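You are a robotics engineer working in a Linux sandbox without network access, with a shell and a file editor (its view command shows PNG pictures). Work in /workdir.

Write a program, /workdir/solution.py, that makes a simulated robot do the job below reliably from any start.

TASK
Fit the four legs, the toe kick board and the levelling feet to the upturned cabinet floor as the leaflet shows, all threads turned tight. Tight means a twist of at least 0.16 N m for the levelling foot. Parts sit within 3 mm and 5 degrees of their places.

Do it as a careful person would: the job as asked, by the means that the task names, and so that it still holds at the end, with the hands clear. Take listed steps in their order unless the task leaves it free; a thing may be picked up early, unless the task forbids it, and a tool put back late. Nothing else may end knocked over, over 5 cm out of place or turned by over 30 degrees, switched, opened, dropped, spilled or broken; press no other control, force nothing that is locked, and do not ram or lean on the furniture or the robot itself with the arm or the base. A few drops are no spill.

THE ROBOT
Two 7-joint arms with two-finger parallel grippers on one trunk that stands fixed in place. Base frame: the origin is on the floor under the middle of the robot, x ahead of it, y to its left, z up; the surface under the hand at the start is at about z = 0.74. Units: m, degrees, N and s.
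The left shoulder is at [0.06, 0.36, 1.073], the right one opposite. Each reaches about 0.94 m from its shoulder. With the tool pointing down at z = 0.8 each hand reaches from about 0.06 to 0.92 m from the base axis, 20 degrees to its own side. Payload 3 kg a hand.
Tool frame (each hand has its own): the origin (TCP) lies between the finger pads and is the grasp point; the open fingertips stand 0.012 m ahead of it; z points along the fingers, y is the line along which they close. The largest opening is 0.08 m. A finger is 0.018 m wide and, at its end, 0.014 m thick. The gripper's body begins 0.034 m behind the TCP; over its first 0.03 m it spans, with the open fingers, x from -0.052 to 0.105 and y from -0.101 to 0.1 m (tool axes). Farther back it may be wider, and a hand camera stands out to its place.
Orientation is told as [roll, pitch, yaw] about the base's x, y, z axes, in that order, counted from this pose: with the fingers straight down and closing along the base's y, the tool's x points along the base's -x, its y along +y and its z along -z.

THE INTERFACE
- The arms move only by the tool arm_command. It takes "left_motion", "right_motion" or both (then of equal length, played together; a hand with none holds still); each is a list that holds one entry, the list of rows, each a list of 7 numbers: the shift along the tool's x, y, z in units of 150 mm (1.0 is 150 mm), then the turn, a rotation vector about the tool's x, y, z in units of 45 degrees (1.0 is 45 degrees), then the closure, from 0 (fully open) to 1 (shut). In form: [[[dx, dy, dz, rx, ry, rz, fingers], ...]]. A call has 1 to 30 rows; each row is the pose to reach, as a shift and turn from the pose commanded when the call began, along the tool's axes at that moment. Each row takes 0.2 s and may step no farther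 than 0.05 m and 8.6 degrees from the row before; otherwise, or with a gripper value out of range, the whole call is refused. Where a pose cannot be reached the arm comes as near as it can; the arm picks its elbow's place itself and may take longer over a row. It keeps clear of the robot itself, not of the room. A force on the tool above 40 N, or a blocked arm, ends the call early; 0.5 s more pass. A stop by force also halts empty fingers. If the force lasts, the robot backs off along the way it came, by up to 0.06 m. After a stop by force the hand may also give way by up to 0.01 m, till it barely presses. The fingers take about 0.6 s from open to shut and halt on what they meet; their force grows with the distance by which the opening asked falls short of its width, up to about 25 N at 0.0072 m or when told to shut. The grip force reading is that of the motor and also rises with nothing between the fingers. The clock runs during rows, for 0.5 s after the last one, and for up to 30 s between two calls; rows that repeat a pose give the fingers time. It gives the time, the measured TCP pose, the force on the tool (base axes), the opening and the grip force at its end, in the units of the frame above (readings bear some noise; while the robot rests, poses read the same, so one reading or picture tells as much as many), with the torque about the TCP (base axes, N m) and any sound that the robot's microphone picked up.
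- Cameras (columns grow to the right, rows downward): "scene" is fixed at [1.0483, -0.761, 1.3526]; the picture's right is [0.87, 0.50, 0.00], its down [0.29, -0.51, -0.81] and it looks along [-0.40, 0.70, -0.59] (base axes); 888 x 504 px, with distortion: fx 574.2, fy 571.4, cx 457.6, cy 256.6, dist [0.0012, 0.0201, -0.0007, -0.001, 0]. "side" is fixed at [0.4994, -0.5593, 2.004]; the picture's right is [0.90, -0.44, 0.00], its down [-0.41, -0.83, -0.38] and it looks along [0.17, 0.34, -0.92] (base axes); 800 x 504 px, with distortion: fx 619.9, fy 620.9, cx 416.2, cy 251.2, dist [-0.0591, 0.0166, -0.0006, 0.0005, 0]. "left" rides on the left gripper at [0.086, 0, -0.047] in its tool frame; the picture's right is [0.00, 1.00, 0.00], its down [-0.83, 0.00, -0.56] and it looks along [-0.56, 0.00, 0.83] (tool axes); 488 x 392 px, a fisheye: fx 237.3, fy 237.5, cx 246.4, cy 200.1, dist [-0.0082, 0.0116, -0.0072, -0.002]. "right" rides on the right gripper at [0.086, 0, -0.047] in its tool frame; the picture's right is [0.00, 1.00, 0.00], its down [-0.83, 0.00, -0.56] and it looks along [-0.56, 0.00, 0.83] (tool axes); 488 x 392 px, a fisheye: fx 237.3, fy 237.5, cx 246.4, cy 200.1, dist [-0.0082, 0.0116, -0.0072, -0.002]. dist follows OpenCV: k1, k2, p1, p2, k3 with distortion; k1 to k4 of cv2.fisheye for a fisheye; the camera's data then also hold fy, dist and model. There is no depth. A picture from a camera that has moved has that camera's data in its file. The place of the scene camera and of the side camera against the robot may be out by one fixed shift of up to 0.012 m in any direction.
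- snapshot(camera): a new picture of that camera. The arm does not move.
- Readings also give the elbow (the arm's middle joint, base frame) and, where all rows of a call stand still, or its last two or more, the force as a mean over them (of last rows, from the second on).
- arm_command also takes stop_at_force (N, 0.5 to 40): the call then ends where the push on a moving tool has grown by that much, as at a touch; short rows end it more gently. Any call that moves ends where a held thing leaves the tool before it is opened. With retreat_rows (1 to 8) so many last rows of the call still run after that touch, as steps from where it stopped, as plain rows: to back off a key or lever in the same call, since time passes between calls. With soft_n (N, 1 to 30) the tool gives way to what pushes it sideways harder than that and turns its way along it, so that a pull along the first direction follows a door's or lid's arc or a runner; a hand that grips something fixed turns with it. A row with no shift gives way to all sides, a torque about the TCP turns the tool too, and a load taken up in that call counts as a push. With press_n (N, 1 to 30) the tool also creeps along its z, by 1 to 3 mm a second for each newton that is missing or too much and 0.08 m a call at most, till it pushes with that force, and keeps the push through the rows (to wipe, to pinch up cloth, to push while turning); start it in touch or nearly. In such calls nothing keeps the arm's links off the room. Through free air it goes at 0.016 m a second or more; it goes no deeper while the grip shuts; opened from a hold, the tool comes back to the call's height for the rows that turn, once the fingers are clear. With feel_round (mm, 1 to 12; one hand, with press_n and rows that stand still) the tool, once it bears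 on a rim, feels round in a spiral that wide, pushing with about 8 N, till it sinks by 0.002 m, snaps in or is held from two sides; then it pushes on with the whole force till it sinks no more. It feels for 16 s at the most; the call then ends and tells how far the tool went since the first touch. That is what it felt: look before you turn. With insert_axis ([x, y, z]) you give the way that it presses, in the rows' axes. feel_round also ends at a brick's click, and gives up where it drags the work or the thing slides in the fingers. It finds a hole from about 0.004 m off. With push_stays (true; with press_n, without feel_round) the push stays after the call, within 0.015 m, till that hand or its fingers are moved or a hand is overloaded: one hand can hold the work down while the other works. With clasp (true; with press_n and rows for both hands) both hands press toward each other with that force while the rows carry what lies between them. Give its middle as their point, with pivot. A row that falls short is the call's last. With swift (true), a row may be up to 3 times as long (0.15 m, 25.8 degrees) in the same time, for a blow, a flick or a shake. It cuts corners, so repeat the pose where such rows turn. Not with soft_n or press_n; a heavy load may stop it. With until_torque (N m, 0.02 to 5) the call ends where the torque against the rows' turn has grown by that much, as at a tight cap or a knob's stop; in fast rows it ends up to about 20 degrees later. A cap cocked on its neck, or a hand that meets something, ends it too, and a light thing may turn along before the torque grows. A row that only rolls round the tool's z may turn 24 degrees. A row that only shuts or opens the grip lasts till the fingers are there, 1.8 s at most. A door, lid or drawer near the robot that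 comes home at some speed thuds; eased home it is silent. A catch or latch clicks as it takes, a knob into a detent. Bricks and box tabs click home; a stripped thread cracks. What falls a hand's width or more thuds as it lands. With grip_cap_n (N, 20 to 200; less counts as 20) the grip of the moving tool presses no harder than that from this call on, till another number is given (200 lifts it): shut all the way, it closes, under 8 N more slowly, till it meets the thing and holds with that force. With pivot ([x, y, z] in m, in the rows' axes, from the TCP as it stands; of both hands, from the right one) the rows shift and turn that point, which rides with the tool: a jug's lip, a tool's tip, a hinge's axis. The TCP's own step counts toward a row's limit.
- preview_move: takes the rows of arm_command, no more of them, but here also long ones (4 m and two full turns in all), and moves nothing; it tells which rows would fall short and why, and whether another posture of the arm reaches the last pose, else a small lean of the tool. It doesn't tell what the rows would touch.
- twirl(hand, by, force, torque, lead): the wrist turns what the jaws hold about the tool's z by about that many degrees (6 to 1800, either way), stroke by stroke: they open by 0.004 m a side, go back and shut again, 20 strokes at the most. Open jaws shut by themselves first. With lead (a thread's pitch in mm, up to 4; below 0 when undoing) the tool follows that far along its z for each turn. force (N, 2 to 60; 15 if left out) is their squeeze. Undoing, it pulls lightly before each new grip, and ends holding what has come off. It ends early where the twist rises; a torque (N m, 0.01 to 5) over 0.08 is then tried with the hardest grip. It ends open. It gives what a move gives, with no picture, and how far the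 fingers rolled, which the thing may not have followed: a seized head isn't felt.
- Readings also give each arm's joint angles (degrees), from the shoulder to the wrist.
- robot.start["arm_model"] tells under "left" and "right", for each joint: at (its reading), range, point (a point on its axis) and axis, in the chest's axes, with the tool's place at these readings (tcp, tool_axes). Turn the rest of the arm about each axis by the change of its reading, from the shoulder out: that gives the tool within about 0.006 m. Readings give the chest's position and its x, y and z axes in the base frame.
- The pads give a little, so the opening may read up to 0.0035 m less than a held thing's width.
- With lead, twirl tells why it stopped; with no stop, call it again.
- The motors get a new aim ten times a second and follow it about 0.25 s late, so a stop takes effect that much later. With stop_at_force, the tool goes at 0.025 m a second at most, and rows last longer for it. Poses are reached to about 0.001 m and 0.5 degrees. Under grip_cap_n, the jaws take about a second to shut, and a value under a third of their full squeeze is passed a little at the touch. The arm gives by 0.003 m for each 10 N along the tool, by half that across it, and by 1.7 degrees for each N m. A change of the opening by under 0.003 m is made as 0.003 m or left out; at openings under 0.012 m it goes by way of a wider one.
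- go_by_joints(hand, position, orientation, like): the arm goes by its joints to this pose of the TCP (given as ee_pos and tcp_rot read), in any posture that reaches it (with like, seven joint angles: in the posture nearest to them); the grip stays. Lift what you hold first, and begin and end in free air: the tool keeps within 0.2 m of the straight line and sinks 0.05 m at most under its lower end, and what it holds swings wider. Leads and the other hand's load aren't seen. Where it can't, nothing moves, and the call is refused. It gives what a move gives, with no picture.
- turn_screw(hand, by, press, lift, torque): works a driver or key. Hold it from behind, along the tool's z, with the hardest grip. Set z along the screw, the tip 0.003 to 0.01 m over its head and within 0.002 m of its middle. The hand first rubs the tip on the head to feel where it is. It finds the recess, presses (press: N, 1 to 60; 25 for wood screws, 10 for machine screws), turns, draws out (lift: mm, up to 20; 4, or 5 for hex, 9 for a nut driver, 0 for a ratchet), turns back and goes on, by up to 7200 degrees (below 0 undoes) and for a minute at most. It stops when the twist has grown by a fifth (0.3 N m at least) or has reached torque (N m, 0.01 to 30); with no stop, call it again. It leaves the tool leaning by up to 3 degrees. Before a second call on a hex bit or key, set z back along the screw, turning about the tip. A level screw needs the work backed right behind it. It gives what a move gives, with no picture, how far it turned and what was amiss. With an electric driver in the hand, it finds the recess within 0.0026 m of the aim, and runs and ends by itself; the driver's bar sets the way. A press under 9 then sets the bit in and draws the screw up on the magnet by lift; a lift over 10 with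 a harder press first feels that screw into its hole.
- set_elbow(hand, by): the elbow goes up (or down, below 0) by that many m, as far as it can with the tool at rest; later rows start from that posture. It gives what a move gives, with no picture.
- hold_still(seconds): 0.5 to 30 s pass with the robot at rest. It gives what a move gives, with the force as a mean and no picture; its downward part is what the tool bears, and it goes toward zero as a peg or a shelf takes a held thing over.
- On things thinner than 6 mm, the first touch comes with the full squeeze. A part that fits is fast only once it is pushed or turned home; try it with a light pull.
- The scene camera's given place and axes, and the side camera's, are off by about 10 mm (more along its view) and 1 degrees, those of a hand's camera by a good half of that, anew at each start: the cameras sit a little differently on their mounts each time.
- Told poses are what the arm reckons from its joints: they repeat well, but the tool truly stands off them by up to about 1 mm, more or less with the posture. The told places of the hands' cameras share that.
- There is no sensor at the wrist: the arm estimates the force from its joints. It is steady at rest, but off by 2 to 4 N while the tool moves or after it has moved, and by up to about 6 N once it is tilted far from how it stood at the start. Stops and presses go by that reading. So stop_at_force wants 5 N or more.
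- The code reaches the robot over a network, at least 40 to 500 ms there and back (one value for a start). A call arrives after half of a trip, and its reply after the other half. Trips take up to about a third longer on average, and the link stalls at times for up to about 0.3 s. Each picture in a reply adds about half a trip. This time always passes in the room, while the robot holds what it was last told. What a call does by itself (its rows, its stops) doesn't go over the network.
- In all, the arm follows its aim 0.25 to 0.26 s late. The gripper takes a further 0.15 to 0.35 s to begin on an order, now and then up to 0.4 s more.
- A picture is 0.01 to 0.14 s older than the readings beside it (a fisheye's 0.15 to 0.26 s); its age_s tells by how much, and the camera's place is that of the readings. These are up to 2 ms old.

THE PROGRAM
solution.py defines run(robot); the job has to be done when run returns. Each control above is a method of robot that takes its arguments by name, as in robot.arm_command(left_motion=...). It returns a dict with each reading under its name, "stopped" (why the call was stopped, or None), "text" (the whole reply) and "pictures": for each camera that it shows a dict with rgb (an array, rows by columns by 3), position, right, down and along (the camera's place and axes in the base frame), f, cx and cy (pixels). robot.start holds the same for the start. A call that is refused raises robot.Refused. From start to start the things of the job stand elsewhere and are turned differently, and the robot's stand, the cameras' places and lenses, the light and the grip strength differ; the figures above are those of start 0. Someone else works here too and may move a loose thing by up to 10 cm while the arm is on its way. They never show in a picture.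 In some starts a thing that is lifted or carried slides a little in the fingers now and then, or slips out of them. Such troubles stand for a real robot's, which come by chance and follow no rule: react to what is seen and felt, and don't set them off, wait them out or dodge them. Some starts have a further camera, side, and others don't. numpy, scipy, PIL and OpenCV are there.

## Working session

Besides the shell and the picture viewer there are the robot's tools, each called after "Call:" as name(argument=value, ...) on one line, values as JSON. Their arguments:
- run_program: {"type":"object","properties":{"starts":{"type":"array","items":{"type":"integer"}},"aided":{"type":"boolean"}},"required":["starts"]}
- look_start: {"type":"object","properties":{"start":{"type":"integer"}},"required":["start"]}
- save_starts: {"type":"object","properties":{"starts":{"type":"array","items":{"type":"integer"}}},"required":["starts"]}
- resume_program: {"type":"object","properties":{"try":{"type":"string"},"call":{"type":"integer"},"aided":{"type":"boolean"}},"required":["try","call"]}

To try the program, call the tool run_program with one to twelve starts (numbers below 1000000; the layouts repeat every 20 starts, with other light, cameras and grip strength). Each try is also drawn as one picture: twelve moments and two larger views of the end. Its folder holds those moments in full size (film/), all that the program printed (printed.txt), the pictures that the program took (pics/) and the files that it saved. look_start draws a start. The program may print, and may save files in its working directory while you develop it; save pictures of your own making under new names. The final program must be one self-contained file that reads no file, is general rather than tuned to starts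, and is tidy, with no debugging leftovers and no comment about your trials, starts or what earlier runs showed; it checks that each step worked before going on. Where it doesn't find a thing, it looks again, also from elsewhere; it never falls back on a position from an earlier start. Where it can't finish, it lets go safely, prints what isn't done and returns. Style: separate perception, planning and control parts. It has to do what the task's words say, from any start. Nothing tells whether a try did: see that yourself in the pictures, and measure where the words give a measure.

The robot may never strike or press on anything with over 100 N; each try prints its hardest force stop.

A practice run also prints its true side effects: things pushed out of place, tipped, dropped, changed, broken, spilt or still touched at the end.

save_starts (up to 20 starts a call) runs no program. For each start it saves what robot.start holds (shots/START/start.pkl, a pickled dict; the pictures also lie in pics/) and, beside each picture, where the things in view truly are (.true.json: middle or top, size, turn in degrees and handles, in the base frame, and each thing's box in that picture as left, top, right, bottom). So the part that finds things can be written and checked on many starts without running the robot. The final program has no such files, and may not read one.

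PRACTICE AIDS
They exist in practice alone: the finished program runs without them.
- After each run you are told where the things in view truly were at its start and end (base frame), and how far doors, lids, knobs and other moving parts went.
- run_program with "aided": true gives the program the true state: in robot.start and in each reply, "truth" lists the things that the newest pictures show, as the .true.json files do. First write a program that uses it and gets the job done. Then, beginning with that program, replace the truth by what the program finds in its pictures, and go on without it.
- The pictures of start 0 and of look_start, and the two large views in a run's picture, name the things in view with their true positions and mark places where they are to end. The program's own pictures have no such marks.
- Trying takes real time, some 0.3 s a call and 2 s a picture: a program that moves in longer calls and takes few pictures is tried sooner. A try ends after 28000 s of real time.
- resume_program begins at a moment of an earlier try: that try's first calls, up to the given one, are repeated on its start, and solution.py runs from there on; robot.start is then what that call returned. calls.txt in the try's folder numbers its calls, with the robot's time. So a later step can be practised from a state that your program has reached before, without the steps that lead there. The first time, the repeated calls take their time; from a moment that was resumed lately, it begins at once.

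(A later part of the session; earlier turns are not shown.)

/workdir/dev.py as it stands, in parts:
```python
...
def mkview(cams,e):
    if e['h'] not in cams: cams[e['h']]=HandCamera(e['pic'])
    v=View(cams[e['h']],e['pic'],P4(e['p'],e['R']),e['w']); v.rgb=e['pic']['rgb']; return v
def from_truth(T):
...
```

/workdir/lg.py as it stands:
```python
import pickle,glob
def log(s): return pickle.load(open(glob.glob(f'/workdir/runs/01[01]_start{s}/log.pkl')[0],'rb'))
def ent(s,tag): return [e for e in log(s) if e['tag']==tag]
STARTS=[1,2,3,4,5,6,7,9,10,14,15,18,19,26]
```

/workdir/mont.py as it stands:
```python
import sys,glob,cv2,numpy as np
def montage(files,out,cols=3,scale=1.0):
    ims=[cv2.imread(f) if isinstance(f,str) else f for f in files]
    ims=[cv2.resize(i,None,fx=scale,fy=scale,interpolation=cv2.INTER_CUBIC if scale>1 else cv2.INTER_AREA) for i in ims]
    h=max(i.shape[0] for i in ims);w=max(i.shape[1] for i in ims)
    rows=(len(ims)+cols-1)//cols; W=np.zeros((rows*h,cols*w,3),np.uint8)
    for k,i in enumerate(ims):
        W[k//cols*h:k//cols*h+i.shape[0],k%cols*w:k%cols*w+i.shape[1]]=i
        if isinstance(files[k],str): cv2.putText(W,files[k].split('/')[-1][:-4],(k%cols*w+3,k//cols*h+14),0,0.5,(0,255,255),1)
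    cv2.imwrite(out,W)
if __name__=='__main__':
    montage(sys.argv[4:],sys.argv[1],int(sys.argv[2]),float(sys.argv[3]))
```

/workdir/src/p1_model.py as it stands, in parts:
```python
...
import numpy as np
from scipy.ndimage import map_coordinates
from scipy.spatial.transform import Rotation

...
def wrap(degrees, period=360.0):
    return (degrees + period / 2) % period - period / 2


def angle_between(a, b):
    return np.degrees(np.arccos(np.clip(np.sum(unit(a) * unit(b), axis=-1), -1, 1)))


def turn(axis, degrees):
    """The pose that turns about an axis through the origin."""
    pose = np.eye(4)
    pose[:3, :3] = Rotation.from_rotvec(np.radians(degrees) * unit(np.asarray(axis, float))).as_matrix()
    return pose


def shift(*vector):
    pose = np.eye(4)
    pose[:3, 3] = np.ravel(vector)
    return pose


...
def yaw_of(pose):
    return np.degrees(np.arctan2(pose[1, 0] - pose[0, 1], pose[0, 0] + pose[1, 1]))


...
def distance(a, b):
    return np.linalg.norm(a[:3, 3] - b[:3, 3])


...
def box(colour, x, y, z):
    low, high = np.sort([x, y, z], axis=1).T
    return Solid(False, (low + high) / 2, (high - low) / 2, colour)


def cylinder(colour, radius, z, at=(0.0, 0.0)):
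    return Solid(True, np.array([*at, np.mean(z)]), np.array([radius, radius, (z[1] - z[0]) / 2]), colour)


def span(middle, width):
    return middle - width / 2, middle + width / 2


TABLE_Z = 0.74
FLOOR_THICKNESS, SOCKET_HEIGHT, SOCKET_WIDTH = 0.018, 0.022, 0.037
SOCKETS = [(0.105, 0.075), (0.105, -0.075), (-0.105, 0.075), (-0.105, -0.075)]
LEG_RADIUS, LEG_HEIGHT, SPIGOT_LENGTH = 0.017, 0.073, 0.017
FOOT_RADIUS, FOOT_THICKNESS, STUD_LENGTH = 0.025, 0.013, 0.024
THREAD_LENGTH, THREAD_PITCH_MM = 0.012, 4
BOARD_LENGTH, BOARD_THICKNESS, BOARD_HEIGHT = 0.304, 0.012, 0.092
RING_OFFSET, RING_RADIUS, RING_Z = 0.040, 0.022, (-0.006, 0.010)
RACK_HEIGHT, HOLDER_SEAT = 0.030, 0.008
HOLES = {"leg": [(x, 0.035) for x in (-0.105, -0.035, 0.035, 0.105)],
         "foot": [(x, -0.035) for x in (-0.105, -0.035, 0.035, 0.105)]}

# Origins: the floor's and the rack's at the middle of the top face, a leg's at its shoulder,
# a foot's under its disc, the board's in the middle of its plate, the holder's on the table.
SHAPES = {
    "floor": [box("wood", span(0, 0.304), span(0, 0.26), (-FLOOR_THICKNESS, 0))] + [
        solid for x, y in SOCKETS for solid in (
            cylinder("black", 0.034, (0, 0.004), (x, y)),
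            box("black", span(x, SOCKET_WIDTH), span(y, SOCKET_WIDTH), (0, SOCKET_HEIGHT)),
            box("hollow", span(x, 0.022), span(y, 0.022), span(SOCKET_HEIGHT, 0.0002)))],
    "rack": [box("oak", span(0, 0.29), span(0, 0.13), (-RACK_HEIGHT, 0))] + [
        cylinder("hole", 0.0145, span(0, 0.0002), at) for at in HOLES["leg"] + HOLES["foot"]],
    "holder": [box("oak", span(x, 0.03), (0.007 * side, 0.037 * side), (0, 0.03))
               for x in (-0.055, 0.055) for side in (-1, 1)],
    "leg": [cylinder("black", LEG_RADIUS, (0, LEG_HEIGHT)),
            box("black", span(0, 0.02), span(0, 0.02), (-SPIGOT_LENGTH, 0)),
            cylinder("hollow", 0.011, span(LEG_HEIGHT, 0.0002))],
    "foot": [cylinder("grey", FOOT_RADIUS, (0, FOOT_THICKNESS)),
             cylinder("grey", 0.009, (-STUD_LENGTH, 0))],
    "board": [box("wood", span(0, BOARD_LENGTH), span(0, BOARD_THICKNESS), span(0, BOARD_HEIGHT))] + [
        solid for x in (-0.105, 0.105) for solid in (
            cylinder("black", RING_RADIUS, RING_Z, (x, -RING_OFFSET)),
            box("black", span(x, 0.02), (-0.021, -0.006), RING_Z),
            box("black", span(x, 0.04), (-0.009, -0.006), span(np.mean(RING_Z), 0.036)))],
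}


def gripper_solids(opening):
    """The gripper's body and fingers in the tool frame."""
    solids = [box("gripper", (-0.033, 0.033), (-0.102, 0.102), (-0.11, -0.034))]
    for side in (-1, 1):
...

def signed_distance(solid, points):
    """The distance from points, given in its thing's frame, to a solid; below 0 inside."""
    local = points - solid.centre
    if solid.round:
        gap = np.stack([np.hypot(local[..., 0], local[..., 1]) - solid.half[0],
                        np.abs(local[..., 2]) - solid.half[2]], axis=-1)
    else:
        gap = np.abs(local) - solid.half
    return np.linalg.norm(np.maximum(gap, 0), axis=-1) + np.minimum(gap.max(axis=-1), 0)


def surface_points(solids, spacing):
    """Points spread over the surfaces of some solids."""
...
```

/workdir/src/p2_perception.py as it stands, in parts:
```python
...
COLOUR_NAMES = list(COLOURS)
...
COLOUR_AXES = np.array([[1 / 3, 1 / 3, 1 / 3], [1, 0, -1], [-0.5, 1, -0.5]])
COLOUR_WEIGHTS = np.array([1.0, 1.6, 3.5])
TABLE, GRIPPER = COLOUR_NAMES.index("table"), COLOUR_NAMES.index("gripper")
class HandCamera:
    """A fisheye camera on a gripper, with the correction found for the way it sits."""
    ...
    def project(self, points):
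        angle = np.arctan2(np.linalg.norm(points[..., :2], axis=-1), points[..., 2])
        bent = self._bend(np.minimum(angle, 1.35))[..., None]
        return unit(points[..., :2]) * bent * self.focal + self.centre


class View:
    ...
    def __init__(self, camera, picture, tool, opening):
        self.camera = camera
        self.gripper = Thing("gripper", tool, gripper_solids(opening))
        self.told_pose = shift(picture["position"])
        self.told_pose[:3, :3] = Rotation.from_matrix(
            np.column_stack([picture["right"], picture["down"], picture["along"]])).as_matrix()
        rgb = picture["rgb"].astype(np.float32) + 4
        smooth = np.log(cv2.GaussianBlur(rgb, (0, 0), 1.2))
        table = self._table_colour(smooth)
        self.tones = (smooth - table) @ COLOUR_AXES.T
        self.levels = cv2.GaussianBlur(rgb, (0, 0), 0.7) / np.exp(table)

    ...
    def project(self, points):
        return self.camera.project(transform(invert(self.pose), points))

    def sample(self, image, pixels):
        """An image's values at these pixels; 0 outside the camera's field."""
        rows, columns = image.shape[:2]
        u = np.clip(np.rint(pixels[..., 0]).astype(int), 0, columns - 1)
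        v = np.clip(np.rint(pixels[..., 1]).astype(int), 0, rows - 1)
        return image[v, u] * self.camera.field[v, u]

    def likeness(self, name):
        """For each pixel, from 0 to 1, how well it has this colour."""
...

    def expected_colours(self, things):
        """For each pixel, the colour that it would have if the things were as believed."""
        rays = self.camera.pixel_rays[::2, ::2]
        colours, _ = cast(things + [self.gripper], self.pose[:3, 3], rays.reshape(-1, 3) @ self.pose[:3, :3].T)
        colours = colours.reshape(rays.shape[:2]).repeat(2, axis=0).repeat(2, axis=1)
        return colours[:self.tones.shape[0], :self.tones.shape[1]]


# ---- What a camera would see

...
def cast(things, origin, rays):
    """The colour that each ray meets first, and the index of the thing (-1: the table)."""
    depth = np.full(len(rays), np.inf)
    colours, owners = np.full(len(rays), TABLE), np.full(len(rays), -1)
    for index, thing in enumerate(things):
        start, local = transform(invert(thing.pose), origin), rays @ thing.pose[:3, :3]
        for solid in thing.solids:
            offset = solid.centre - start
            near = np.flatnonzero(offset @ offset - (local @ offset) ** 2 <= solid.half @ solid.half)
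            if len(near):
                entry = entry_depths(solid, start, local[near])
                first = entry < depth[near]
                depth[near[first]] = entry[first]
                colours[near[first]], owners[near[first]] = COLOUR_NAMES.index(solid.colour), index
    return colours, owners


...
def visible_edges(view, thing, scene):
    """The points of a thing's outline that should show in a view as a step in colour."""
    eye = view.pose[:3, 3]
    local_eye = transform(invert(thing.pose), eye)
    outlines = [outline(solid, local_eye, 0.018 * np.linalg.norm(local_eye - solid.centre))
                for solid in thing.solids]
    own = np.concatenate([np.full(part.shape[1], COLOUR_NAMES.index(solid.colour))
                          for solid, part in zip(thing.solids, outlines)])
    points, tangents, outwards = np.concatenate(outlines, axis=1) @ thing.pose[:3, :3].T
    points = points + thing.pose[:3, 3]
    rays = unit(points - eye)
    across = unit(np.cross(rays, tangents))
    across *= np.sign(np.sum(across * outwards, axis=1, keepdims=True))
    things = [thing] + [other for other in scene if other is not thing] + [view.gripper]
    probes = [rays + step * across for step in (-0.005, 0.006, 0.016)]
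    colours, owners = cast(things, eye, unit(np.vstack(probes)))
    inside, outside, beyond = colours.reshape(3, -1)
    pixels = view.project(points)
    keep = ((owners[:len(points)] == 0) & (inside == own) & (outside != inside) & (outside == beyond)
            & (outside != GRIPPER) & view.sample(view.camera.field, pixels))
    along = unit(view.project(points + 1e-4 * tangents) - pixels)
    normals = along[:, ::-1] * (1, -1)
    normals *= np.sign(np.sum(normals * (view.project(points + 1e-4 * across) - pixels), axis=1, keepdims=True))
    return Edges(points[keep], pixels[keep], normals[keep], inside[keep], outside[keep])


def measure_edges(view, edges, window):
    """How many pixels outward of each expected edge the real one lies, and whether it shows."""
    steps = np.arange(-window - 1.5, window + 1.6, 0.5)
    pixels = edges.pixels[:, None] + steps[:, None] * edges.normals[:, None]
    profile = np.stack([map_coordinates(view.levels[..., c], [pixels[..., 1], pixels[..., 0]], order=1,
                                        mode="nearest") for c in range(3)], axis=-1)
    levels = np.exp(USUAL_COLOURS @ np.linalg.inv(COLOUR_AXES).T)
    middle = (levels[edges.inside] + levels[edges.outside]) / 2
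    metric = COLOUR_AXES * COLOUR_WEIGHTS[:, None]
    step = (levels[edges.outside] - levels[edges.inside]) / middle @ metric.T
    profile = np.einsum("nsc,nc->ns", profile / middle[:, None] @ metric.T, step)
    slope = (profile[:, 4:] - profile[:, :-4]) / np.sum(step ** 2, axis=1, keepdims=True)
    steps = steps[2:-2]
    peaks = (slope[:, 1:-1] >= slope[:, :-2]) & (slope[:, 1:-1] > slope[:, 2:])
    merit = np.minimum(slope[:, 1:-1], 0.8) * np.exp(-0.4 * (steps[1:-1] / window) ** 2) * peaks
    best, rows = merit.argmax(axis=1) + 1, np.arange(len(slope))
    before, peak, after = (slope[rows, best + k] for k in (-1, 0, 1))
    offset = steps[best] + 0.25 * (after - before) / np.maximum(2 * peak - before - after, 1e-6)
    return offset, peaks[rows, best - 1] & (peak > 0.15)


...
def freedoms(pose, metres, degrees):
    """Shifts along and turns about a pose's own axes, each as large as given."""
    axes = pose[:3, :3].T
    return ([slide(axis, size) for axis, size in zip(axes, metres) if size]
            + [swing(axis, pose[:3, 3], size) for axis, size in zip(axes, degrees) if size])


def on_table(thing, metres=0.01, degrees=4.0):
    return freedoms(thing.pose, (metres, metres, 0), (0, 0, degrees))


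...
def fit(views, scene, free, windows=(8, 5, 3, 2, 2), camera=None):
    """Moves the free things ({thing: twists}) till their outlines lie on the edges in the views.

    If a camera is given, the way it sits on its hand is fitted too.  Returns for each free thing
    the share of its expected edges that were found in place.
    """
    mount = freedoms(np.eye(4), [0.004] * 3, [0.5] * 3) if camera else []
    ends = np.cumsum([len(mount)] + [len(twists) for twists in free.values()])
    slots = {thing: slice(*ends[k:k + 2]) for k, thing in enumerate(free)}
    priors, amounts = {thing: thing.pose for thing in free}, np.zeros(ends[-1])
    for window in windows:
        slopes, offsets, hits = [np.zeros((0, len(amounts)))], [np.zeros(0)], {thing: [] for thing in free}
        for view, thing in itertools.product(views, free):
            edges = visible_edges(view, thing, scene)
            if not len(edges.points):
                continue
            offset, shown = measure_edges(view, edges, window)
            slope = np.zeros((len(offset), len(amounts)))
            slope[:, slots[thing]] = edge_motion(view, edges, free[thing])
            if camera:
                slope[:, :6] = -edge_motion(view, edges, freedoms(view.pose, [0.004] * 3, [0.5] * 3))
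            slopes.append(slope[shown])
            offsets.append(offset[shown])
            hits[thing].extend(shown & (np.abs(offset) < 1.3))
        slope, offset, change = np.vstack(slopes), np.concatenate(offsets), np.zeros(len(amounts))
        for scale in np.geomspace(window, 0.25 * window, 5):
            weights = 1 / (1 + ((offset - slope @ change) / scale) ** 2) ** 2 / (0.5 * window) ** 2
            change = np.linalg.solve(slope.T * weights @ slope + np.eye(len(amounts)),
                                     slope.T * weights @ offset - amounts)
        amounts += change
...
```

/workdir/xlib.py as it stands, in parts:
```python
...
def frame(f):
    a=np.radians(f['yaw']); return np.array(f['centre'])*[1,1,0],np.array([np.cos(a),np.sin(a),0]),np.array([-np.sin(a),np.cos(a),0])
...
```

Call:
resume_program(try="010_start3", call=140, aided=true)

```text
start 3: the program ran to its end; ended at 394 s after 22 calls; force stops 0; side effects: none; picture: runs/012_start3/film.png
truly, at the start (base frame, m): cabinet floor middle [0.764, -0.153, 0.76], turned -103.0 degrees; cabinet leg middle [0.655, 0.135, 0.798], turned -90.0 degrees; cabinet leg middle [0.725, 0.135, 0.798], turned -90.0 degrees; cabinet leg middle [0.795, 0.135, 0.798], turned -90.0 degrees; cabinet leg middle [0.865, 0.135, 0.798], turned -90.0 degrees; toe kick board middle [0.76, -0.473, 0.794], turned 180.0 degrees; levelling foot middle [0.655, 0.065, 0.765], turned -90.0 degrees; levelling foot middle [0.725, 0.065, 0.765], turned -90.0 degrees; levelling foot middle [0.795, 0.065, 0.765], turned -90.0 degrees; levelling foot middle [0.865, 0.065, 0.765], turned -90.0 degrees
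truly, at the end (base frame, m): cabinet floor middle [0.708, -0.216, 0.76], turned -90.0 degrees; cabinet leg middle [0.783, -0.323, 0.809], turned -90.0 degrees; cabinet leg middle [0.633, -0.32, 0.808], turned -90.0 degrees; cabinet leg middle [0.783, -0.113, 0.809], turned -90.0 degrees; cabinet leg middle [0.633, -0.111, 0.808], turned -90.0 degrees; toe kick board middle [0.796, -0.218, 0.804], turned -90.0 degrees; levelling foot middle [0.784, -0.326, 0.849], turned -85.0 degrees; levelling foot middle [0.725, 0.065, 0.765], turned -90.0 degrees; levelling foot middle [0.795, 0.065, 0.765], turned -90.0 degrees; levelling foot middle [0.865, 0.065, 0.765], turned -90.0 degrees; leaflet middle [1.102, -0.168, 0.873], turned -90.0 degrees
725, 0.065, 0.765], 'size': [0.05, 0.05, 0.037], 'yaw': -90.0, 'tilt': 0, 'foot_top_z': [0.746, 0.783]}, {'name': 'levelling foot', 'centre': [0.795, 0.065, 0.765], 'size': [0.05, 0.05, 0.037], 'yaw': -90.0, 'tilt': 0, 'foot_top_z': [0.746, 0.783]}, {'name': 'levelling foot', 'centre': [0.865, 0.065, 0.765], 'size': [0.05, 0.05, 0.037], 'yaw': -90.0, 'tilt': 0, 'foot_top_z': [0.746, 0.783]}, {'name': 'leaflet', 'centre': [1.102, -0.168, 0.873], 'size': [0.42, 0.193, 0.265], 'yaw': -90.0, 'tilt': 0, 'foot_top_z': [0.74, 1.005]}]}
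{'stopped': None, 'text': 'right hand would fall short: row 1 (row 1: joint 7 at its end (1 is at the shoulder); short by 0.0 m and 8.0 degrees; another posture of the arm reaches the last pose)', 'right hand would fall short': 'row 1 (row 1: joint 7 at its end (1 is at the shoulder); short by 0.0 m and 8.0 degrees; another posture of the arm reaches the last pose)', 'truth': [{'name': 'cabinet floor', 'centre': [0.708, -0.216, 0.76], 'size': [0.304, 0.26, 0.04], 'yaw': -90.0, 'tilt': 0, 'foot_top_z': [0.74, 0.78]}, {'name': 'cabinet leg', 'centre': [0.783, -0.323, 0.809], 'size': [0.034, 0.034, 0.09], 'yaw': -90.0, 'tilt': 4, 'foot_top_z': [0.763, 0.855]}, {'name': 'cabinet leg', 'centre': [0.633, -0.32, 0.808], 'size': [0.034, 0.034, 0.09], 'yaw': -90.0, 'tilt': 0, 'foot_top_z': [0.763, 0.853]}, {'name': 'cabinet leg', 'centre': [0.783, -0.113, 0.809], 'size': [0.034, 0.034, 0.09], 'yaw': -90.0, 'tilt': 4, 'foot_top_z': [0.763, 0.855]}, {'name': 'cabinet leg', 'centre': [0.633, -0.111, 0.808], 'size': [0.034, 0.034, 0.09], 'yaw': -90.0, 'tilt': 0, 'foot_top_z': [0.763, 0.853]}, {'name': 'toe kick board', 'centre': [0.796, -0.218, 0.804], 'size': [0.304, 0.068, 0.092], 'yaw': -90.0, 'tilt': 0, 'foot_top_z': [0.758, 0.85]}, {'name': 'levelling foot', 'centre': [0.784, -0.326, 0.849], 'size': [0.05, 0.05, 0.037], 'yaw': -85.0, 'tilt': 4, 'foot_top_z': [0.829, 0.869]}, {'name': 'levelling foot', 'centre': [0.725, 0.065, 0.765], 'size': [0.05, 0.05, 0.037], 'yaw': -90.0, 'tilt': 0, 'foot_top_z': [0.746, 0.783]}, {'name': 'levelling foot', 'centre': [0.795, 0.065, 0.765], 'size': [0.05, 0.05, 0.037], 'yaw': -90.0, 'tilt': 0, 'foot_top_z': [0.746, 0.783]}, {'name': 'levelling foot', 'centre': [0.865, 0.065, 0.765], 'size': [0.05, 0.05, 0.037], 'yaw': -90.0, 'tilt': 0, 'foot_top_z':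 [0.746, 0.783]}, {'name': 'leaflet', 'centre': [1.102, -0.168, 0.873], 'size': [0.42, 0.193, 0.265], 'yaw': -90.0, 'tilt': 0, 'foot_top_z': [0.74, 1.005]}]}
```

```bash
cd /workdir && cut -c1-330 runs/012_start3/out.txt | head -40; ls runs/012_start3/pics; grep -n "board" runs/010_start3/out.txt | head -20; grep -A6 "## board hover" runs/010_start3/out.txt
```

```text
172_right.json
172_right.png
173_right.json
173_right.png
176_right.json
176_right.png
177_right.json
177_right.png
179_right.json
179_right.png
180_right.json
180_right.png
183_right.json
183_right.png
184_right.json
184_right.png
187_right.json
187_right.png
188_right.json
188_right.png
190_right.json
190_right.png
191_right.json
191_right.png
96:## board look t 165.0 [  80.4  -32.7 -155.5] 180.0 0 w 0.0799
98:## board pre t 168.5 [  -0.2   27.8 -106.4] 180.0 0 w 0.0799
103:## board lifted t 176.8 [ -0.1  28.2 -28.8] 180.0 0 w 0.0121
105:## board carried t 182.1 [-27.6  -0.7 -28.1] -90.0 0 w 0.0121
107:## board hover t 185.4 [-28.2  -0.3 -29. ] -90.0 0 w 0.0121
112:## board done t 192.2 [ -27.     0.7 -151.4] -90.0 0 w 0.0801
## board hover t 185.4 [-28.2  -0.3 -29. ] -90.0 0 w 0.0121
rel t 188.5 right [0.818, -0.2112, 0.8549] [0.0, -0.3, 90.1] F [1.7, 0.0, 1.8] Mz -0.05 w 0.0121 42.2 stopped in row 3 (right hand): the force on the tool changed by as much as was asked; the 
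grip t 189.7 right [0.8181, -0.2105, 0.855] [-0.3, 0.0, 90.1] F [-0.1, -0.6, 1.3] Mz -0.22 w 0.04 0.0 
rel t 190.9 right [0.818, -0.211, 0.9554] [-0.3, 0.0, 90.1] F [1.1, 0.9, 3.2] Mz -0.08 w 0.04 0.1 
grip t 192.2 right [0.818, -0.2107, 0.9554] [-0.3, 0.0, 90.1] F [0.4, 0.6, 4.2] Mz -0.02 w 0.0801 0.0 
## board done t 192.2 [ -27.     0.7 -151.4] -90.0 0 w 0.0801
at[0.655, 0.065, 0.93] t 196.0 right [0.6546, 0.0648, 0.9295] [0.0, 0.2, 0.0] F [2.9, -1.0, 3.4] Mz -0.12 w 0.0801 0.1 cut: runs/012_start3/out.txt: No such file or directory
```

```bash
cd /workdir && ls runs/012_start3; cut -c1-260 runs/012_start3/printed.txt | head -34
```

```text
calls.txt
film
film.png
pics
printed.txt
solution.py
start t 217.0 right [0.7787, -0.3157, 0.8797] [0.0, 0.1, 0.0] F [0.9, -1.1, 1.7] Mz -0.07 w 0.0477 40.9 stopped in row 3 (right hand): the force on the tool changed by as much as was asked; the 
twirl 0.25 t 287.2 right [0.7783, -0.3162, 0.8703] [-0.1, 0.0, -109.7] F [0.7, -1.5, 2.3] Mz -0.06 w 0.0728 0.1 
     ['fingers rolled: 1010.0', 'strokes: 7']
   truth [([0.778, -0.316, 0.849], -13.0, 0), ([0.725, 0.065, 0.765], -90.0, 0), ([0.795, 0.065, 0.765], -90.0, 0), ([0.865, 0.065, 0.765], -90.0, 0)]
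   truth [([0.703, -0.211, 0.76], -90.0, 0)]
twirl 0.35 t 314.6 right [0.7784, -0.316, 0.8702] [-0.3, 0.6, -16.4] F [0.5, -0.3, 3.4] Mz -0.22 w 0.0719 0.0 the twist at the wrist rose to the torque asked for
     ['fingers rolled: 71.0', 'strokes: 3', 'stopped: the twist at the wrist rose to the torque asked for']
   truth [([0.778, -0.316, 0.848], -86.0, 0), ([0.725, 0.065, 0.765], -90.0, 0), ([0.795, 0.065, 0.765], -90.0, 0), ([0.865, 0.065, 0.765], -90.0, 0)]
   truth [([0.703, -0.211, 0.76], -90.0, 0)]
twirl 0.5 t 329.6 right [0.7785, -0.3161, 0.8708] [-0.2, 0.4, -29.0] F [0.2, -1.0, 1.6] Mz -0.05 w 0.0728 0.1 the twist at the wrist rose to the torque asked for
     ['fingers rolled: 2.0', 'strokes: 2', 'stopped: the twist at the wrist rose to the torque asked for']
   truth [([0.778, -0.316, 0.848], -85.0, 0), ([0.725, 0.065, 0.765], -90.0, 0), ([0.795, 0.065, 0.765], -90.0, 0), ([0.865, 0.065, 0.765], -90.0, 0)]
   truth [([0.703, -0.211, 0.76], -90.0, 0)]
twirl 0.7 t 349.8 right [0.7779, -0.3158, 0.8746] [-0.4, 0.6, -88.8] F [0.6, -1.3, 1.0] Mz -0.11 w 0.0722 0.0 
     ['fingers rolled: 120.0', 'strokes: 2']
   truth [([0.778, -0.316, 0.848], -87.0, 0), ([0.725, 0.065, 0.765], -90.0, 0), ([0.795, 0.065, 0.765], -90.0, 0), ([0.865, 0.065, 0.765], -90.0, 0)]
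   truth [([0.703, -0.211, 0.76], -90.0, 0)]
twirl 1.0 t 389.5 right [0.7794, -0.3125, 0.8808] [0.7, 0.8, 4.5] F [-0.8, -0.2, 1.5] Mz -0.07 w 0.0 32.5 the grip shut on nothing
     ['fingers rolled: 82.0', 'strokes: 2', 'stopped: the grip shut on nothing']
   truth [([0.784, -0.326, 0.849], -85.0, 4), ([0.725, 0.065, 0.765], -90.0, 0), ([0.795, 0.065, 0.765], -90.0, 0), ([0.865, 0.065, 0.765], -90.0, 0)]
   truth [([0.708, -0.216, 0.76], -90.0, 0)]
twirl 1.5 t 392.0 right [0.7794, -0.3125, 0.8808] [0.7, 0.8, 4.5] F [-0.9, -0.4, 1.6] Mz -0.09 w 0.0 32.9 the jaws are shut, and hold nothing
     ['fingers rolled: 0.0', 'strokes: 0', 'stopped: the jaws are shut, and hold nothing']
   truth [([0.784, -0.326, 0.849], -85.0, 4), ([0.725, 0.065, 0.765], -90.0, 0), ([0.795, 0.065, 0.765], -90.0, 0), ([0.865, 0.065, 0.765], -90.0, 0)]
   truth [([0.708, -0.216, 0.76], -90.0, 0)]
rel t 393.7 right [0.7799, -0.3122, 0.9603] [0.4, 0.9, 4.5] F [0.5, -0.8, -0.3] Mz -0.19 w 0.0801 0.2 
{'stopped': None, 'text': 'every row is in reach', 'every row is in reach': '', 'truth': [{'name': 'cabinet floor', 'centre': [0.708, -0.216, 0.76], 'size': [0.304, 0.26, 0.04], 'yaw': -90.0, 'tilt': 0, 'foot_top_z': [0.74, 0.78]}, {'name': 'cabinet leg', 'cen
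{'stopped': None, 'text': 'right hand would fall short: row 2, 3 (row 2: the arm is stretched; short by 0.154 m and 0.0 degrees; another posture of the arm reaches the last pose)', 'right hand would fall short': 'row 2, 3 (row 2: the arm is stretched; short by
{'stopped': None, 'text': 'right hand would fall short: row 1 (row 1: joint 7 at its end (1 is at the shoulder); short by 0.0 m and 8.0 degrees; another posture of the arm reaches the last pose)', 'right hand would fall short': 'row 1 (row 1: joint 7 at its en
```

```bash
cd /workdir
python - <<'E'
import re
p='/workdir/src/p1_model.py'; s=open(p).read()
a=s.index('TABLE_Z = 0.74'); b=s.index('def signed_distance')
new='''TABLE_Z = 0.74
FLOOR_THICKNESS, SOCKET_HEIGHT, SOCKET_WIDTH = 0.018, 0.022, 0.036
SOCKETS = [(0.105, 0.075), (-0.105, 0.075), (0.105, -0.075), (-0.105, -0.075)]
LEG_RADIUS, LEG_HEIGHT, SPIGOT_LENGTH = 0.0169, 0.073, 0.017
FOOT_RADIUS, FOOT_THICKNESS, STUD_RADIUS, STUD_LENGTH = 0.025, 0.013, 0.0103, 0.024
THREAD_LENGTH, THREAD_PITCH = 0.012, 0.004
BOARD_THICKNESS, BOARD_HEIGHT = 0.012, 0.092
RING_OFFSET, RING_RADIUS, RING_Z = 0.040, 0.0214, (-0.006, 0.010)
RACK_HEIGHT, HOLDER_HEIGHT, HOLDER_SEAT = 0.030, 0.032, 0.008
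RACK_HOLES = list(itertools.product((-0.105, -0.035, 0.035, 0.105), (-0.035, 0.035)))
SKIN = 0.0002

# Origins: the floor's and the rack's at the middle of the top face, a leg's at its shoulder,
# a foot's under its disc, the board's in the middle of its plate, the holder's on the table.
# An opening is a dark skin on the face that it is in.
SHAPES = {
    "floor": [box("wood", span(0, 0.3034), span(0, 0.259), (-FLOOR_THICKNESS, 0))] + [
        solid for x, y in SOCKETS for solid in (
            cylinder("black", 0.034, (0, 0.0033), (x, y)),
            box("black", span(x, SOCKET_WIDTH), span(y, SOCKET_WIDTH), (0, 0.0205)),
            box("hollow", span(x, 0.0227), span(y, 0.0227), span(0.0205, SKIN)))],
    "rack": [box("oak", span(0, 0.28), span(0, 0.14), (-RACK_HEIGHT, 0))] + [
        cylinder("hole", 0.012, span(0, SKIN), at) for at in RACK_HOLES],
    "holder": [box("oak", span(x, 0.04), (0.007 * side, 0.0395 * side), (0, HOLDER_HEIGHT))
               for x in (-0.06, 0.06) for side in (-1, 1)],
    "leg": [cylinder("black", LEG_RADIUS, (0, LEG_HEIGHT)),
            box("black", span(0, 0.0208), span(0, 0.0208), (-SPIGOT_LENGTH, 0)),
            cylinder("hollow", 0.0109, span(LEG_HEIGHT, SKIN))],
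    "foot": [cylinder("grey", FOOT_RADIUS, (0.0013, FOOT_THICKNESS)),
             cylinder("grey", STUD_RADIUS, (-0.0215, 0.0013))],
    "board": [box("wood", span(0, 0.3037), span(0, 0.0117), span(0, 0.0914))] + [
        solid for x in (-0.105, 0.105) for solid in (
            cylinder("black", RING_RADIUS, RING_Z, (x, -RING_OFFSET)),
            box("black", span(x, 0.017), (-0.021, -0.006), RING_Z),
            box("black", span(x, 0.039), (-0.009, -0.006), span(np.mean(RING_Z), 0.029)))],
}
STANDING_HEIGHT = {"floor": TABLE_Z + FLOOR_THICKNESS, "rack": TABLE_Z + RACK_HEIGHT, "holder": TABLE_Z}

FULL_OPENING, FINGERTIP = 0.08, 0.012
TOOL_DOWN = turn(Y, 180)


def finger_solids(opening):
    """The fingers in the tool frame."""
    return [solid for side in (-1, 1) for solid in (
        box("gripper", span(0, 0.018), (side * opening / 2, side * (opening / 2 + 0.014)), (-0.012, FINGERTIP)),
        box("gripper", span(0, 0.022), (side * (opening / 2 + 0.002), side * (opening / 2 + 0.026)),
            (-0.036, -0.008)))]


HAND_SOLIDS = [box("gripper", span(0, 0.064), span(0, 0.204), (-0.11, -0.034)),
               box("gripper", (0.03, 0.105), span(0, 0.05), (-0.09, -0.034)),
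               cylinder("gripper", 0.052, (-0.26, -0.06))]


class Thing:
    """A rigid thing, the pose that it is believed to have (None: unknown) and the place it sits in."""

    def __init__(self, kind, pose=None, solids=None):
        self.kind, self.pose, self.solids = kind, pose, solids or SHAPES[kind]
        self.place = None

    def at(self, pose):
        return Thing(self.kind, pose, self.solids)


class Place:
    """A seat for a part on some thing (None: the table).

    The part fits it at each of the yaws, and sinks by the depth from the first touch to the seat.
    """

    def __init__(self, base, offset, yaws=(0,), depth=0.0):
        self.base, self.offset, self.yaws, self.depth = base, offset, yaws, depth

    def pose(self, yaw=0.0):
        return (self.base.pose if self.base else np.eye(4)) @ self.offset @ turn(Z, yaw)


'''
s=s[:a]+new+s[b:]
s=s.replace("from scipy.ndimage import map_coordinates\n","from scipy.ndimage import map_coordinates, uniform_filter\nfrom scipy.optimize import linear_sum_assignment\n")
open(p,'w').write(s)

p='/workdir/src/p2_perception.py'; s=open(p).read()
s=s.replace('Thing("gripper", tool, gripper_solids(opening))','Thing("gripper", tool, finger_solids(opening) + HAND_SOLIDS[:1])')
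a=s.index('    def expected_colours'); b=s.index('# ---- What a camera would see')
s=s[:a]+'''    def expected(self, things):
        """For each pixel, the colour and the depth that it would have if the things were as believed."""
        rays = self.camera.pixel_rays[::2, ::2]
        colours, _, depth = cast(things + [self.gripper], self.pose[:3, 3],
                                 rays.reshape(-1, 3) @ self.pose[:3, :3].T)
        size = self.tones.shape[1::-1]
        return [cv2.resize(np.float32(image).reshape(rays.shape[:2]), size, interpolation=cv2.INTER_NEAREST)
                for image in (colours, depth)]


'''+s[b:]
s=s.replace('''"""The colour that each ray meets first, and the index of the thing (-1: the table)."""''','''"""The colour that each ray meets first, the index of the thing (-1: the table) and its depth."""''')
s=s.replace("    return colours, owners\n","    return colours, owners, depth\n").replace("colours, owners = cast(things, eye","colours, owners, _ = cast(things, eye")
s=s.replace('''    middle = (levels[edges.inside] + levels[edges.outside]) / 2
    metric = COLOUR_AXES * COLOUR_WEIGHTS[:, None]
    step = (levels[edges.outside] - levels[edges.inside]) / middle @ metric.T
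''','''    metric = COLOUR_AXES * COLOUR_WEIGHTS[:, None]
    inside, outside, seen = levels[edges.inside], levels[edges.outside], profile[:, -3:].mean(axis=1)
    backdrop = (edges.outside == TABLE) & (np.linalg.norm(np.log(seen / inside) @ metric.T, axis=1) > 0.4)
    outside[backdrop] = seen[backdrop]
    middle = (inside + outside) / 2
    step = (outside - inside) / middle @ metric.T
''')
s=s.replace('''    priors, amounts = {thing''','''    if camera:
        camera.correction = np.eye(4)
    priors, amounts = {thing''')
s=s.replace('''def on_table(thing, metres=0.01, degrees=4.0):
    return freedoms(thing.pose, (metres, metres, 0), (0, 0, degrees))
''','''def leeway(thing):
    """How a thing that nobody holds may differ from its believed pose."""
    if thing.kind in STANDING_HEIGHT:
        return freedoms(thing.pose, (0.005, 0.005, 0.0005), (0.1, 0.1, 2))
    if thing.place and thing.place.base:
        return freedoms(thing.pose, (0.002, 0.002, 0.001), (1.5, 1.5, 1))
    return freedoms(thing.pose, [0.005] * 3, [6] * 3)
''')
s=s.rstrip()+'''


# ---- Searching for a thing

SEARCH_CORNER, SEARCH_SIZE, VOXEL = np.array([0.45, -0.85, TABLE_Z]), np.array([0.6, 1.4, 0.16]), 0.005
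WIDE_WINDOWS = (14, 10, 6, 4, 3, 2, 2)


def colour_hull(views, known, name, points):
    """From 0 to 1, how well points have a colour in all the views in which no known thing accounts for it."""
    total, count = np.full(len(points), 0.5 * np.log(0.2)), np.full(len(points), 0.5)
    for view in views:
        colours, depth = view.expected(known)
        if name != "table":
            depth[cv2.dilate(np.uint8(colours == COLOUR_NAMES.index(name)), np.ones((5, 5))) > 0] = 0
        pixels = view.project(points)
        seen = np.linalg.norm(points - view.pose[:3, 3], axis=1) < view.sample(depth, pixels)
        total += seen * view.sample(np.log(0.04 + view.likeness(name)), pixels)
        count += seen
    return np.exp(total / count)


def colour_volume(views, known, name):
    """For each voxel over the table, how much a colour stands out there."""
    shape = np.rint(SEARCH_SIZE / VOXEL).astype(int)
    points = SEARCH_CORNER + VOXEL * (np.indices(shape).reshape(3, -1).T + 0.5)
    volume = colour_hull(views, known, name, points).reshape(shape)
    return volume - 0.6 * uniform_filter(volume, (11, 11, 1))


def likely_poses(thing, views, known, count):
    """Poses in which a thing's solids fill the space that has their colours, the best first."""
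    random = np.random.default_rng(len(views))
    probes, volumes = {}, {}
    for name in dict.fromkeys(solid.colour for solid in thing.solids if solid.half.min() > SKIN):
        cores = [solid._replace(half=np.maximum(solid.half - 0.003, 0.001))
                 for solid in thing.solids if solid.colour == name and solid.half.min() > SKIN]
        probes[name] = random.permutation(surface_points(cores, 0.004))[:90]
        volumes[name] = np.pad(colour_volume(views, known, name), 1, constant_values=-0.5)

    def merit(turns, positions):
        total = 0
        for name, volume in volumes.items():
            points = probes[name] @ turns.as_matrix().transpose(0, 2, 1) + positions[:, None]
            cells = np.clip(((points - SEARCH_CORNER) / VOXEL + 1).astype(int), 0, np.array(volume.shape) - 1)
            total = total + volume[cells[..., 0], cells[..., 1], cells[..., 2]].mean(axis=1)
        return total

    tumbles = thing.kind not in STANDING_HEIGHT
    name, seeds = thing.solids[0].colour, 12000
    odds = np.maximum(volumes[name].ravel(), 0) ** 3 + 1e-12
    cells = np.unravel_index(random.choice(len(odds), seeds, p=odds / odds.sum()), volumes[name].shape)
    turns = Rotation.from_euler("xz", random.uniform(0, 360, (seeds, 2)) * (tumbles, 1), degrees=True)
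    positions = SEARCH_CORNER + VOXEL * (np.column_stack(cells) - 0.5) - turns.apply(random.choice(probes[name], seeds))
    if not tumbles:
        positions[:, 2] = STANDING_HEIGHT[thing.kind]
    reach = np.linalg.norm(probes[name], axis=1).max()
    chains, tries = 80, 20
    best = np.argsort(-merit(turns, positions))[:chains]
    for size in np.geomspace(0.02, 0.002, 16):
        noise = random.normal(0, size / 2, (chains, tries, 6)) * (1, 1, tumbles, tumbles, tumbles, 1)
        noise[:, 0] = 0
        noise, parents = noise.reshape(-1, 6), np.repeat(best, tries)
        turns = Rotation.from_rotvec(noise[:, 3:] / reach * 1.5) * turns[parents]
        positions = positions[parents] + noise[:, :3]
        merits = merit(turns, positions)
        best = merits.reshape(chains, tries).argmax(axis=1) + tries * np.arange(chains)
    poses = []
    for index in best[np.argsort(-merits[best])]:
        pose = shift(positions[index])
        pose[:3, :3] = turns[int(index)].as_matrix()
        if all(distance(pose, other) > 0.012 or angle_between(pose[:3, 2], other[:3, 2]) > 25 for other in poses):
            poses.append(pose)
    return poses[:count]


def best_fit(thing, poses, views, known, camera=None):
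    """Fits a thing from each of some poses and leaves it at the best.  Returns how well that shows."""
    def attempt(pose):
        thing.pose = pose
        return fit(views, known, {thing: leeway(thing)}, WIDE_WINDOWS, camera)[thing]
    return attempt(poses[0] if len(poses) == 1 else max(poses, key=attempt))
'''
open(p,'w').write(s)
p='/workdir/dev.py'; s=open(p).read()
s+='''
def calcams(s):
    import pickle
    C=pickle.load(open('/workdir/cal.pkl','rb'))[s]; D=pickle.load(open('/workdir/dims.pkl','rb'))[1]; cams={}
    for e in log(s):
        if e['h'] not in cams: cams[e['h']]=HandCamera(e['pic']); cams[e['h']].correction=D.get((s,e['h']),C[e['h']])
    return cams
'''
open(p,'w').write(s)
E
cat > t2.py <<'E'
from dev import *
for s in STARTS:
    L=log(s); cams={}; out=f'{s:2d}'; t=time.time()
    E=[e for e in L if e['h']=='right' and e['tag'] in('cal','predrag')]
    V=[mkview(cams,e) for e in E]; T={t.kind:t for t in from_truth(E[0]['truth'])}; known=[]
    for kind in('floor','rack','board','holder'):
        th=Thing(kind); P=likely_poses(th,V,known,4); q=best_fit(th,P,V,known,cams['right'] if kind=='floor' else None); known.append(th)
        if kind in T: out+=f" {kind} q{q:.2f} {(th.pose-T[kind].pose)[:3,3]*1e3} {wrap(yaw_of(th.pose)-yaw_of(T[kind].pose),360 if kind=='board' else 180):.1f}"
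    print(out,f'{time.time()-t:.0f}s',flush=True)
E
python t2.py
```

```text
 1 floor q0.98 [ 0.36  0.48 -0.05] 0.4 rack q0.45 [0.48 0.48 0.08] -0.1 board q0.84 [ 1.05  1.3  -0.17] -0.1 holder q0.85 [ 0.89  0.31 -0.02] 0.0 9s
 2 floor q0.98 [-1.18  0.31  0.05] 0.5 rack q0.44 [-1.48  0.44  0.01] -0.2 board q0.83 [-0.83  1.42  0.15] -0.0 holder q0.91 [-1.01  0.37  0.08] -0.0 10s
 3 floor q0.98 [-0.84  2.01  0.11] 0.7 rack q0.28 [-3.11 -7.61  0.3 ] -4.7 board q0.86 [ 0.21  3.4  -0.26] 0.1 holder q0.85 [0.1  2.54 0.07] 0.1 10s
 4 floor q0.98 [-0.19 -1.14 -0.11] 0.1 rack q0.41 [-0.24 -0.84  0.09] -0.1 board q0.78 [ 1.31 -0.57 -0.01] -0.0 holder q0.77 [ 1.22 -0.7   0.43] 0.1 8s
 5 floor q0.99 [1.4  0.32 0.07] -0.1 rack q0.47 [0.87 1.04 0.13] -0.2 board q0.83 [1.35 1.06 0.26] -0.0 holder q0.83 [1.73 0.56 0.23] 0.3 9s
 6 floor q0.97 [-1.05 -0.99  0.01] 0.4 rack q0.45 [-1.33 -1.22  0.24] -0.2 board q0.85 [-0.51 -0.64  0.05] -0.1 holder q0.51 [2.76 5.01 0.07] 7.0 9s
 7 floor q0.98 [ 0.74 -0.89 -0.14] 0.4 rack q0.28 [-3.54 -8.93  0.24] -4.0 board q0.83 [0.97 0.01 0.84] -0.1 holder q0.73 [ 1.33 -1.97  0.17] 0.0 10s
 9 floor q0.99 [-0.02 -1.24  0.1 ] -0.1 rack q0.46 [ 0.41 -0.96  0.09] -0.2 board q0.82 [0.47 0.5  0.41] -0.1 holder q0.78 [ 0.28 -0.57  0.26] -0.0 10s
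10 floor q0.96 [-0.34 -1.94  0.05] -0.0 rack q0.39 [-0.14 -2.53  0.01] 0.2 board q0.81 [ 0.39 -0.48  1.08] -0.1 holder q0.80 [ 0.9  -2.58  0.53] 0.1 8s
14 floor q0.99 [ 0.9  -1.1   0.14] 0.4 rack q0.46 [ 0.62 -0.75  0.16] -0.0 board q0.84 [ 1.54 -0.05  0.15] -0.1 holder q0.83 [ 1.41 -1.06  0.4 ] -0.0 10s
15 floor q0.97 [-0.53  1.04  0.08] 0.0 rack q0.45 [-0.44  1.18  0.24] -0.0 board q0.44 [ 0.18 -4.21 -2.69] 178.6 holder q0.74 [-0.65  1.33  0.03] -0.2 9s
18 floor q0.98 [1.17 0.51 0.11] -0.4 rack q0.47 [ 1.75  0.21 -0.02] -0.4 board q0.80 [ 0.09 -0.01  0.04] 172.9 holder q0.83 [-0.11 -0.33  0.05] -0.2 10s
19 floor q0.98 [ 0.5   1.68 -0.06] -0.5 rack q0.35 [57.69  2.03  0.4 ] 0.1 board q0.86 [-0.32  3.01 -0.32] -0.4 holder q0.47 [ 3.2  10.23  0.02] 7.6 9s
26 floor q0.97 [1.18 0.91 0.09] 0.3 rack q0.46 [1.35 0.62 0.2 ] -0.3 board q0.84 [0.88 1.58 0.38] -0.3 holder q0.84 [ 0.86 -0.02  0.16] -0.3 9s/workdir/src/p2_perception.py:88: RuntimeWarning: invalid value encountered in multiply
  return image[v, u] * self.camera.field[v, u]
```

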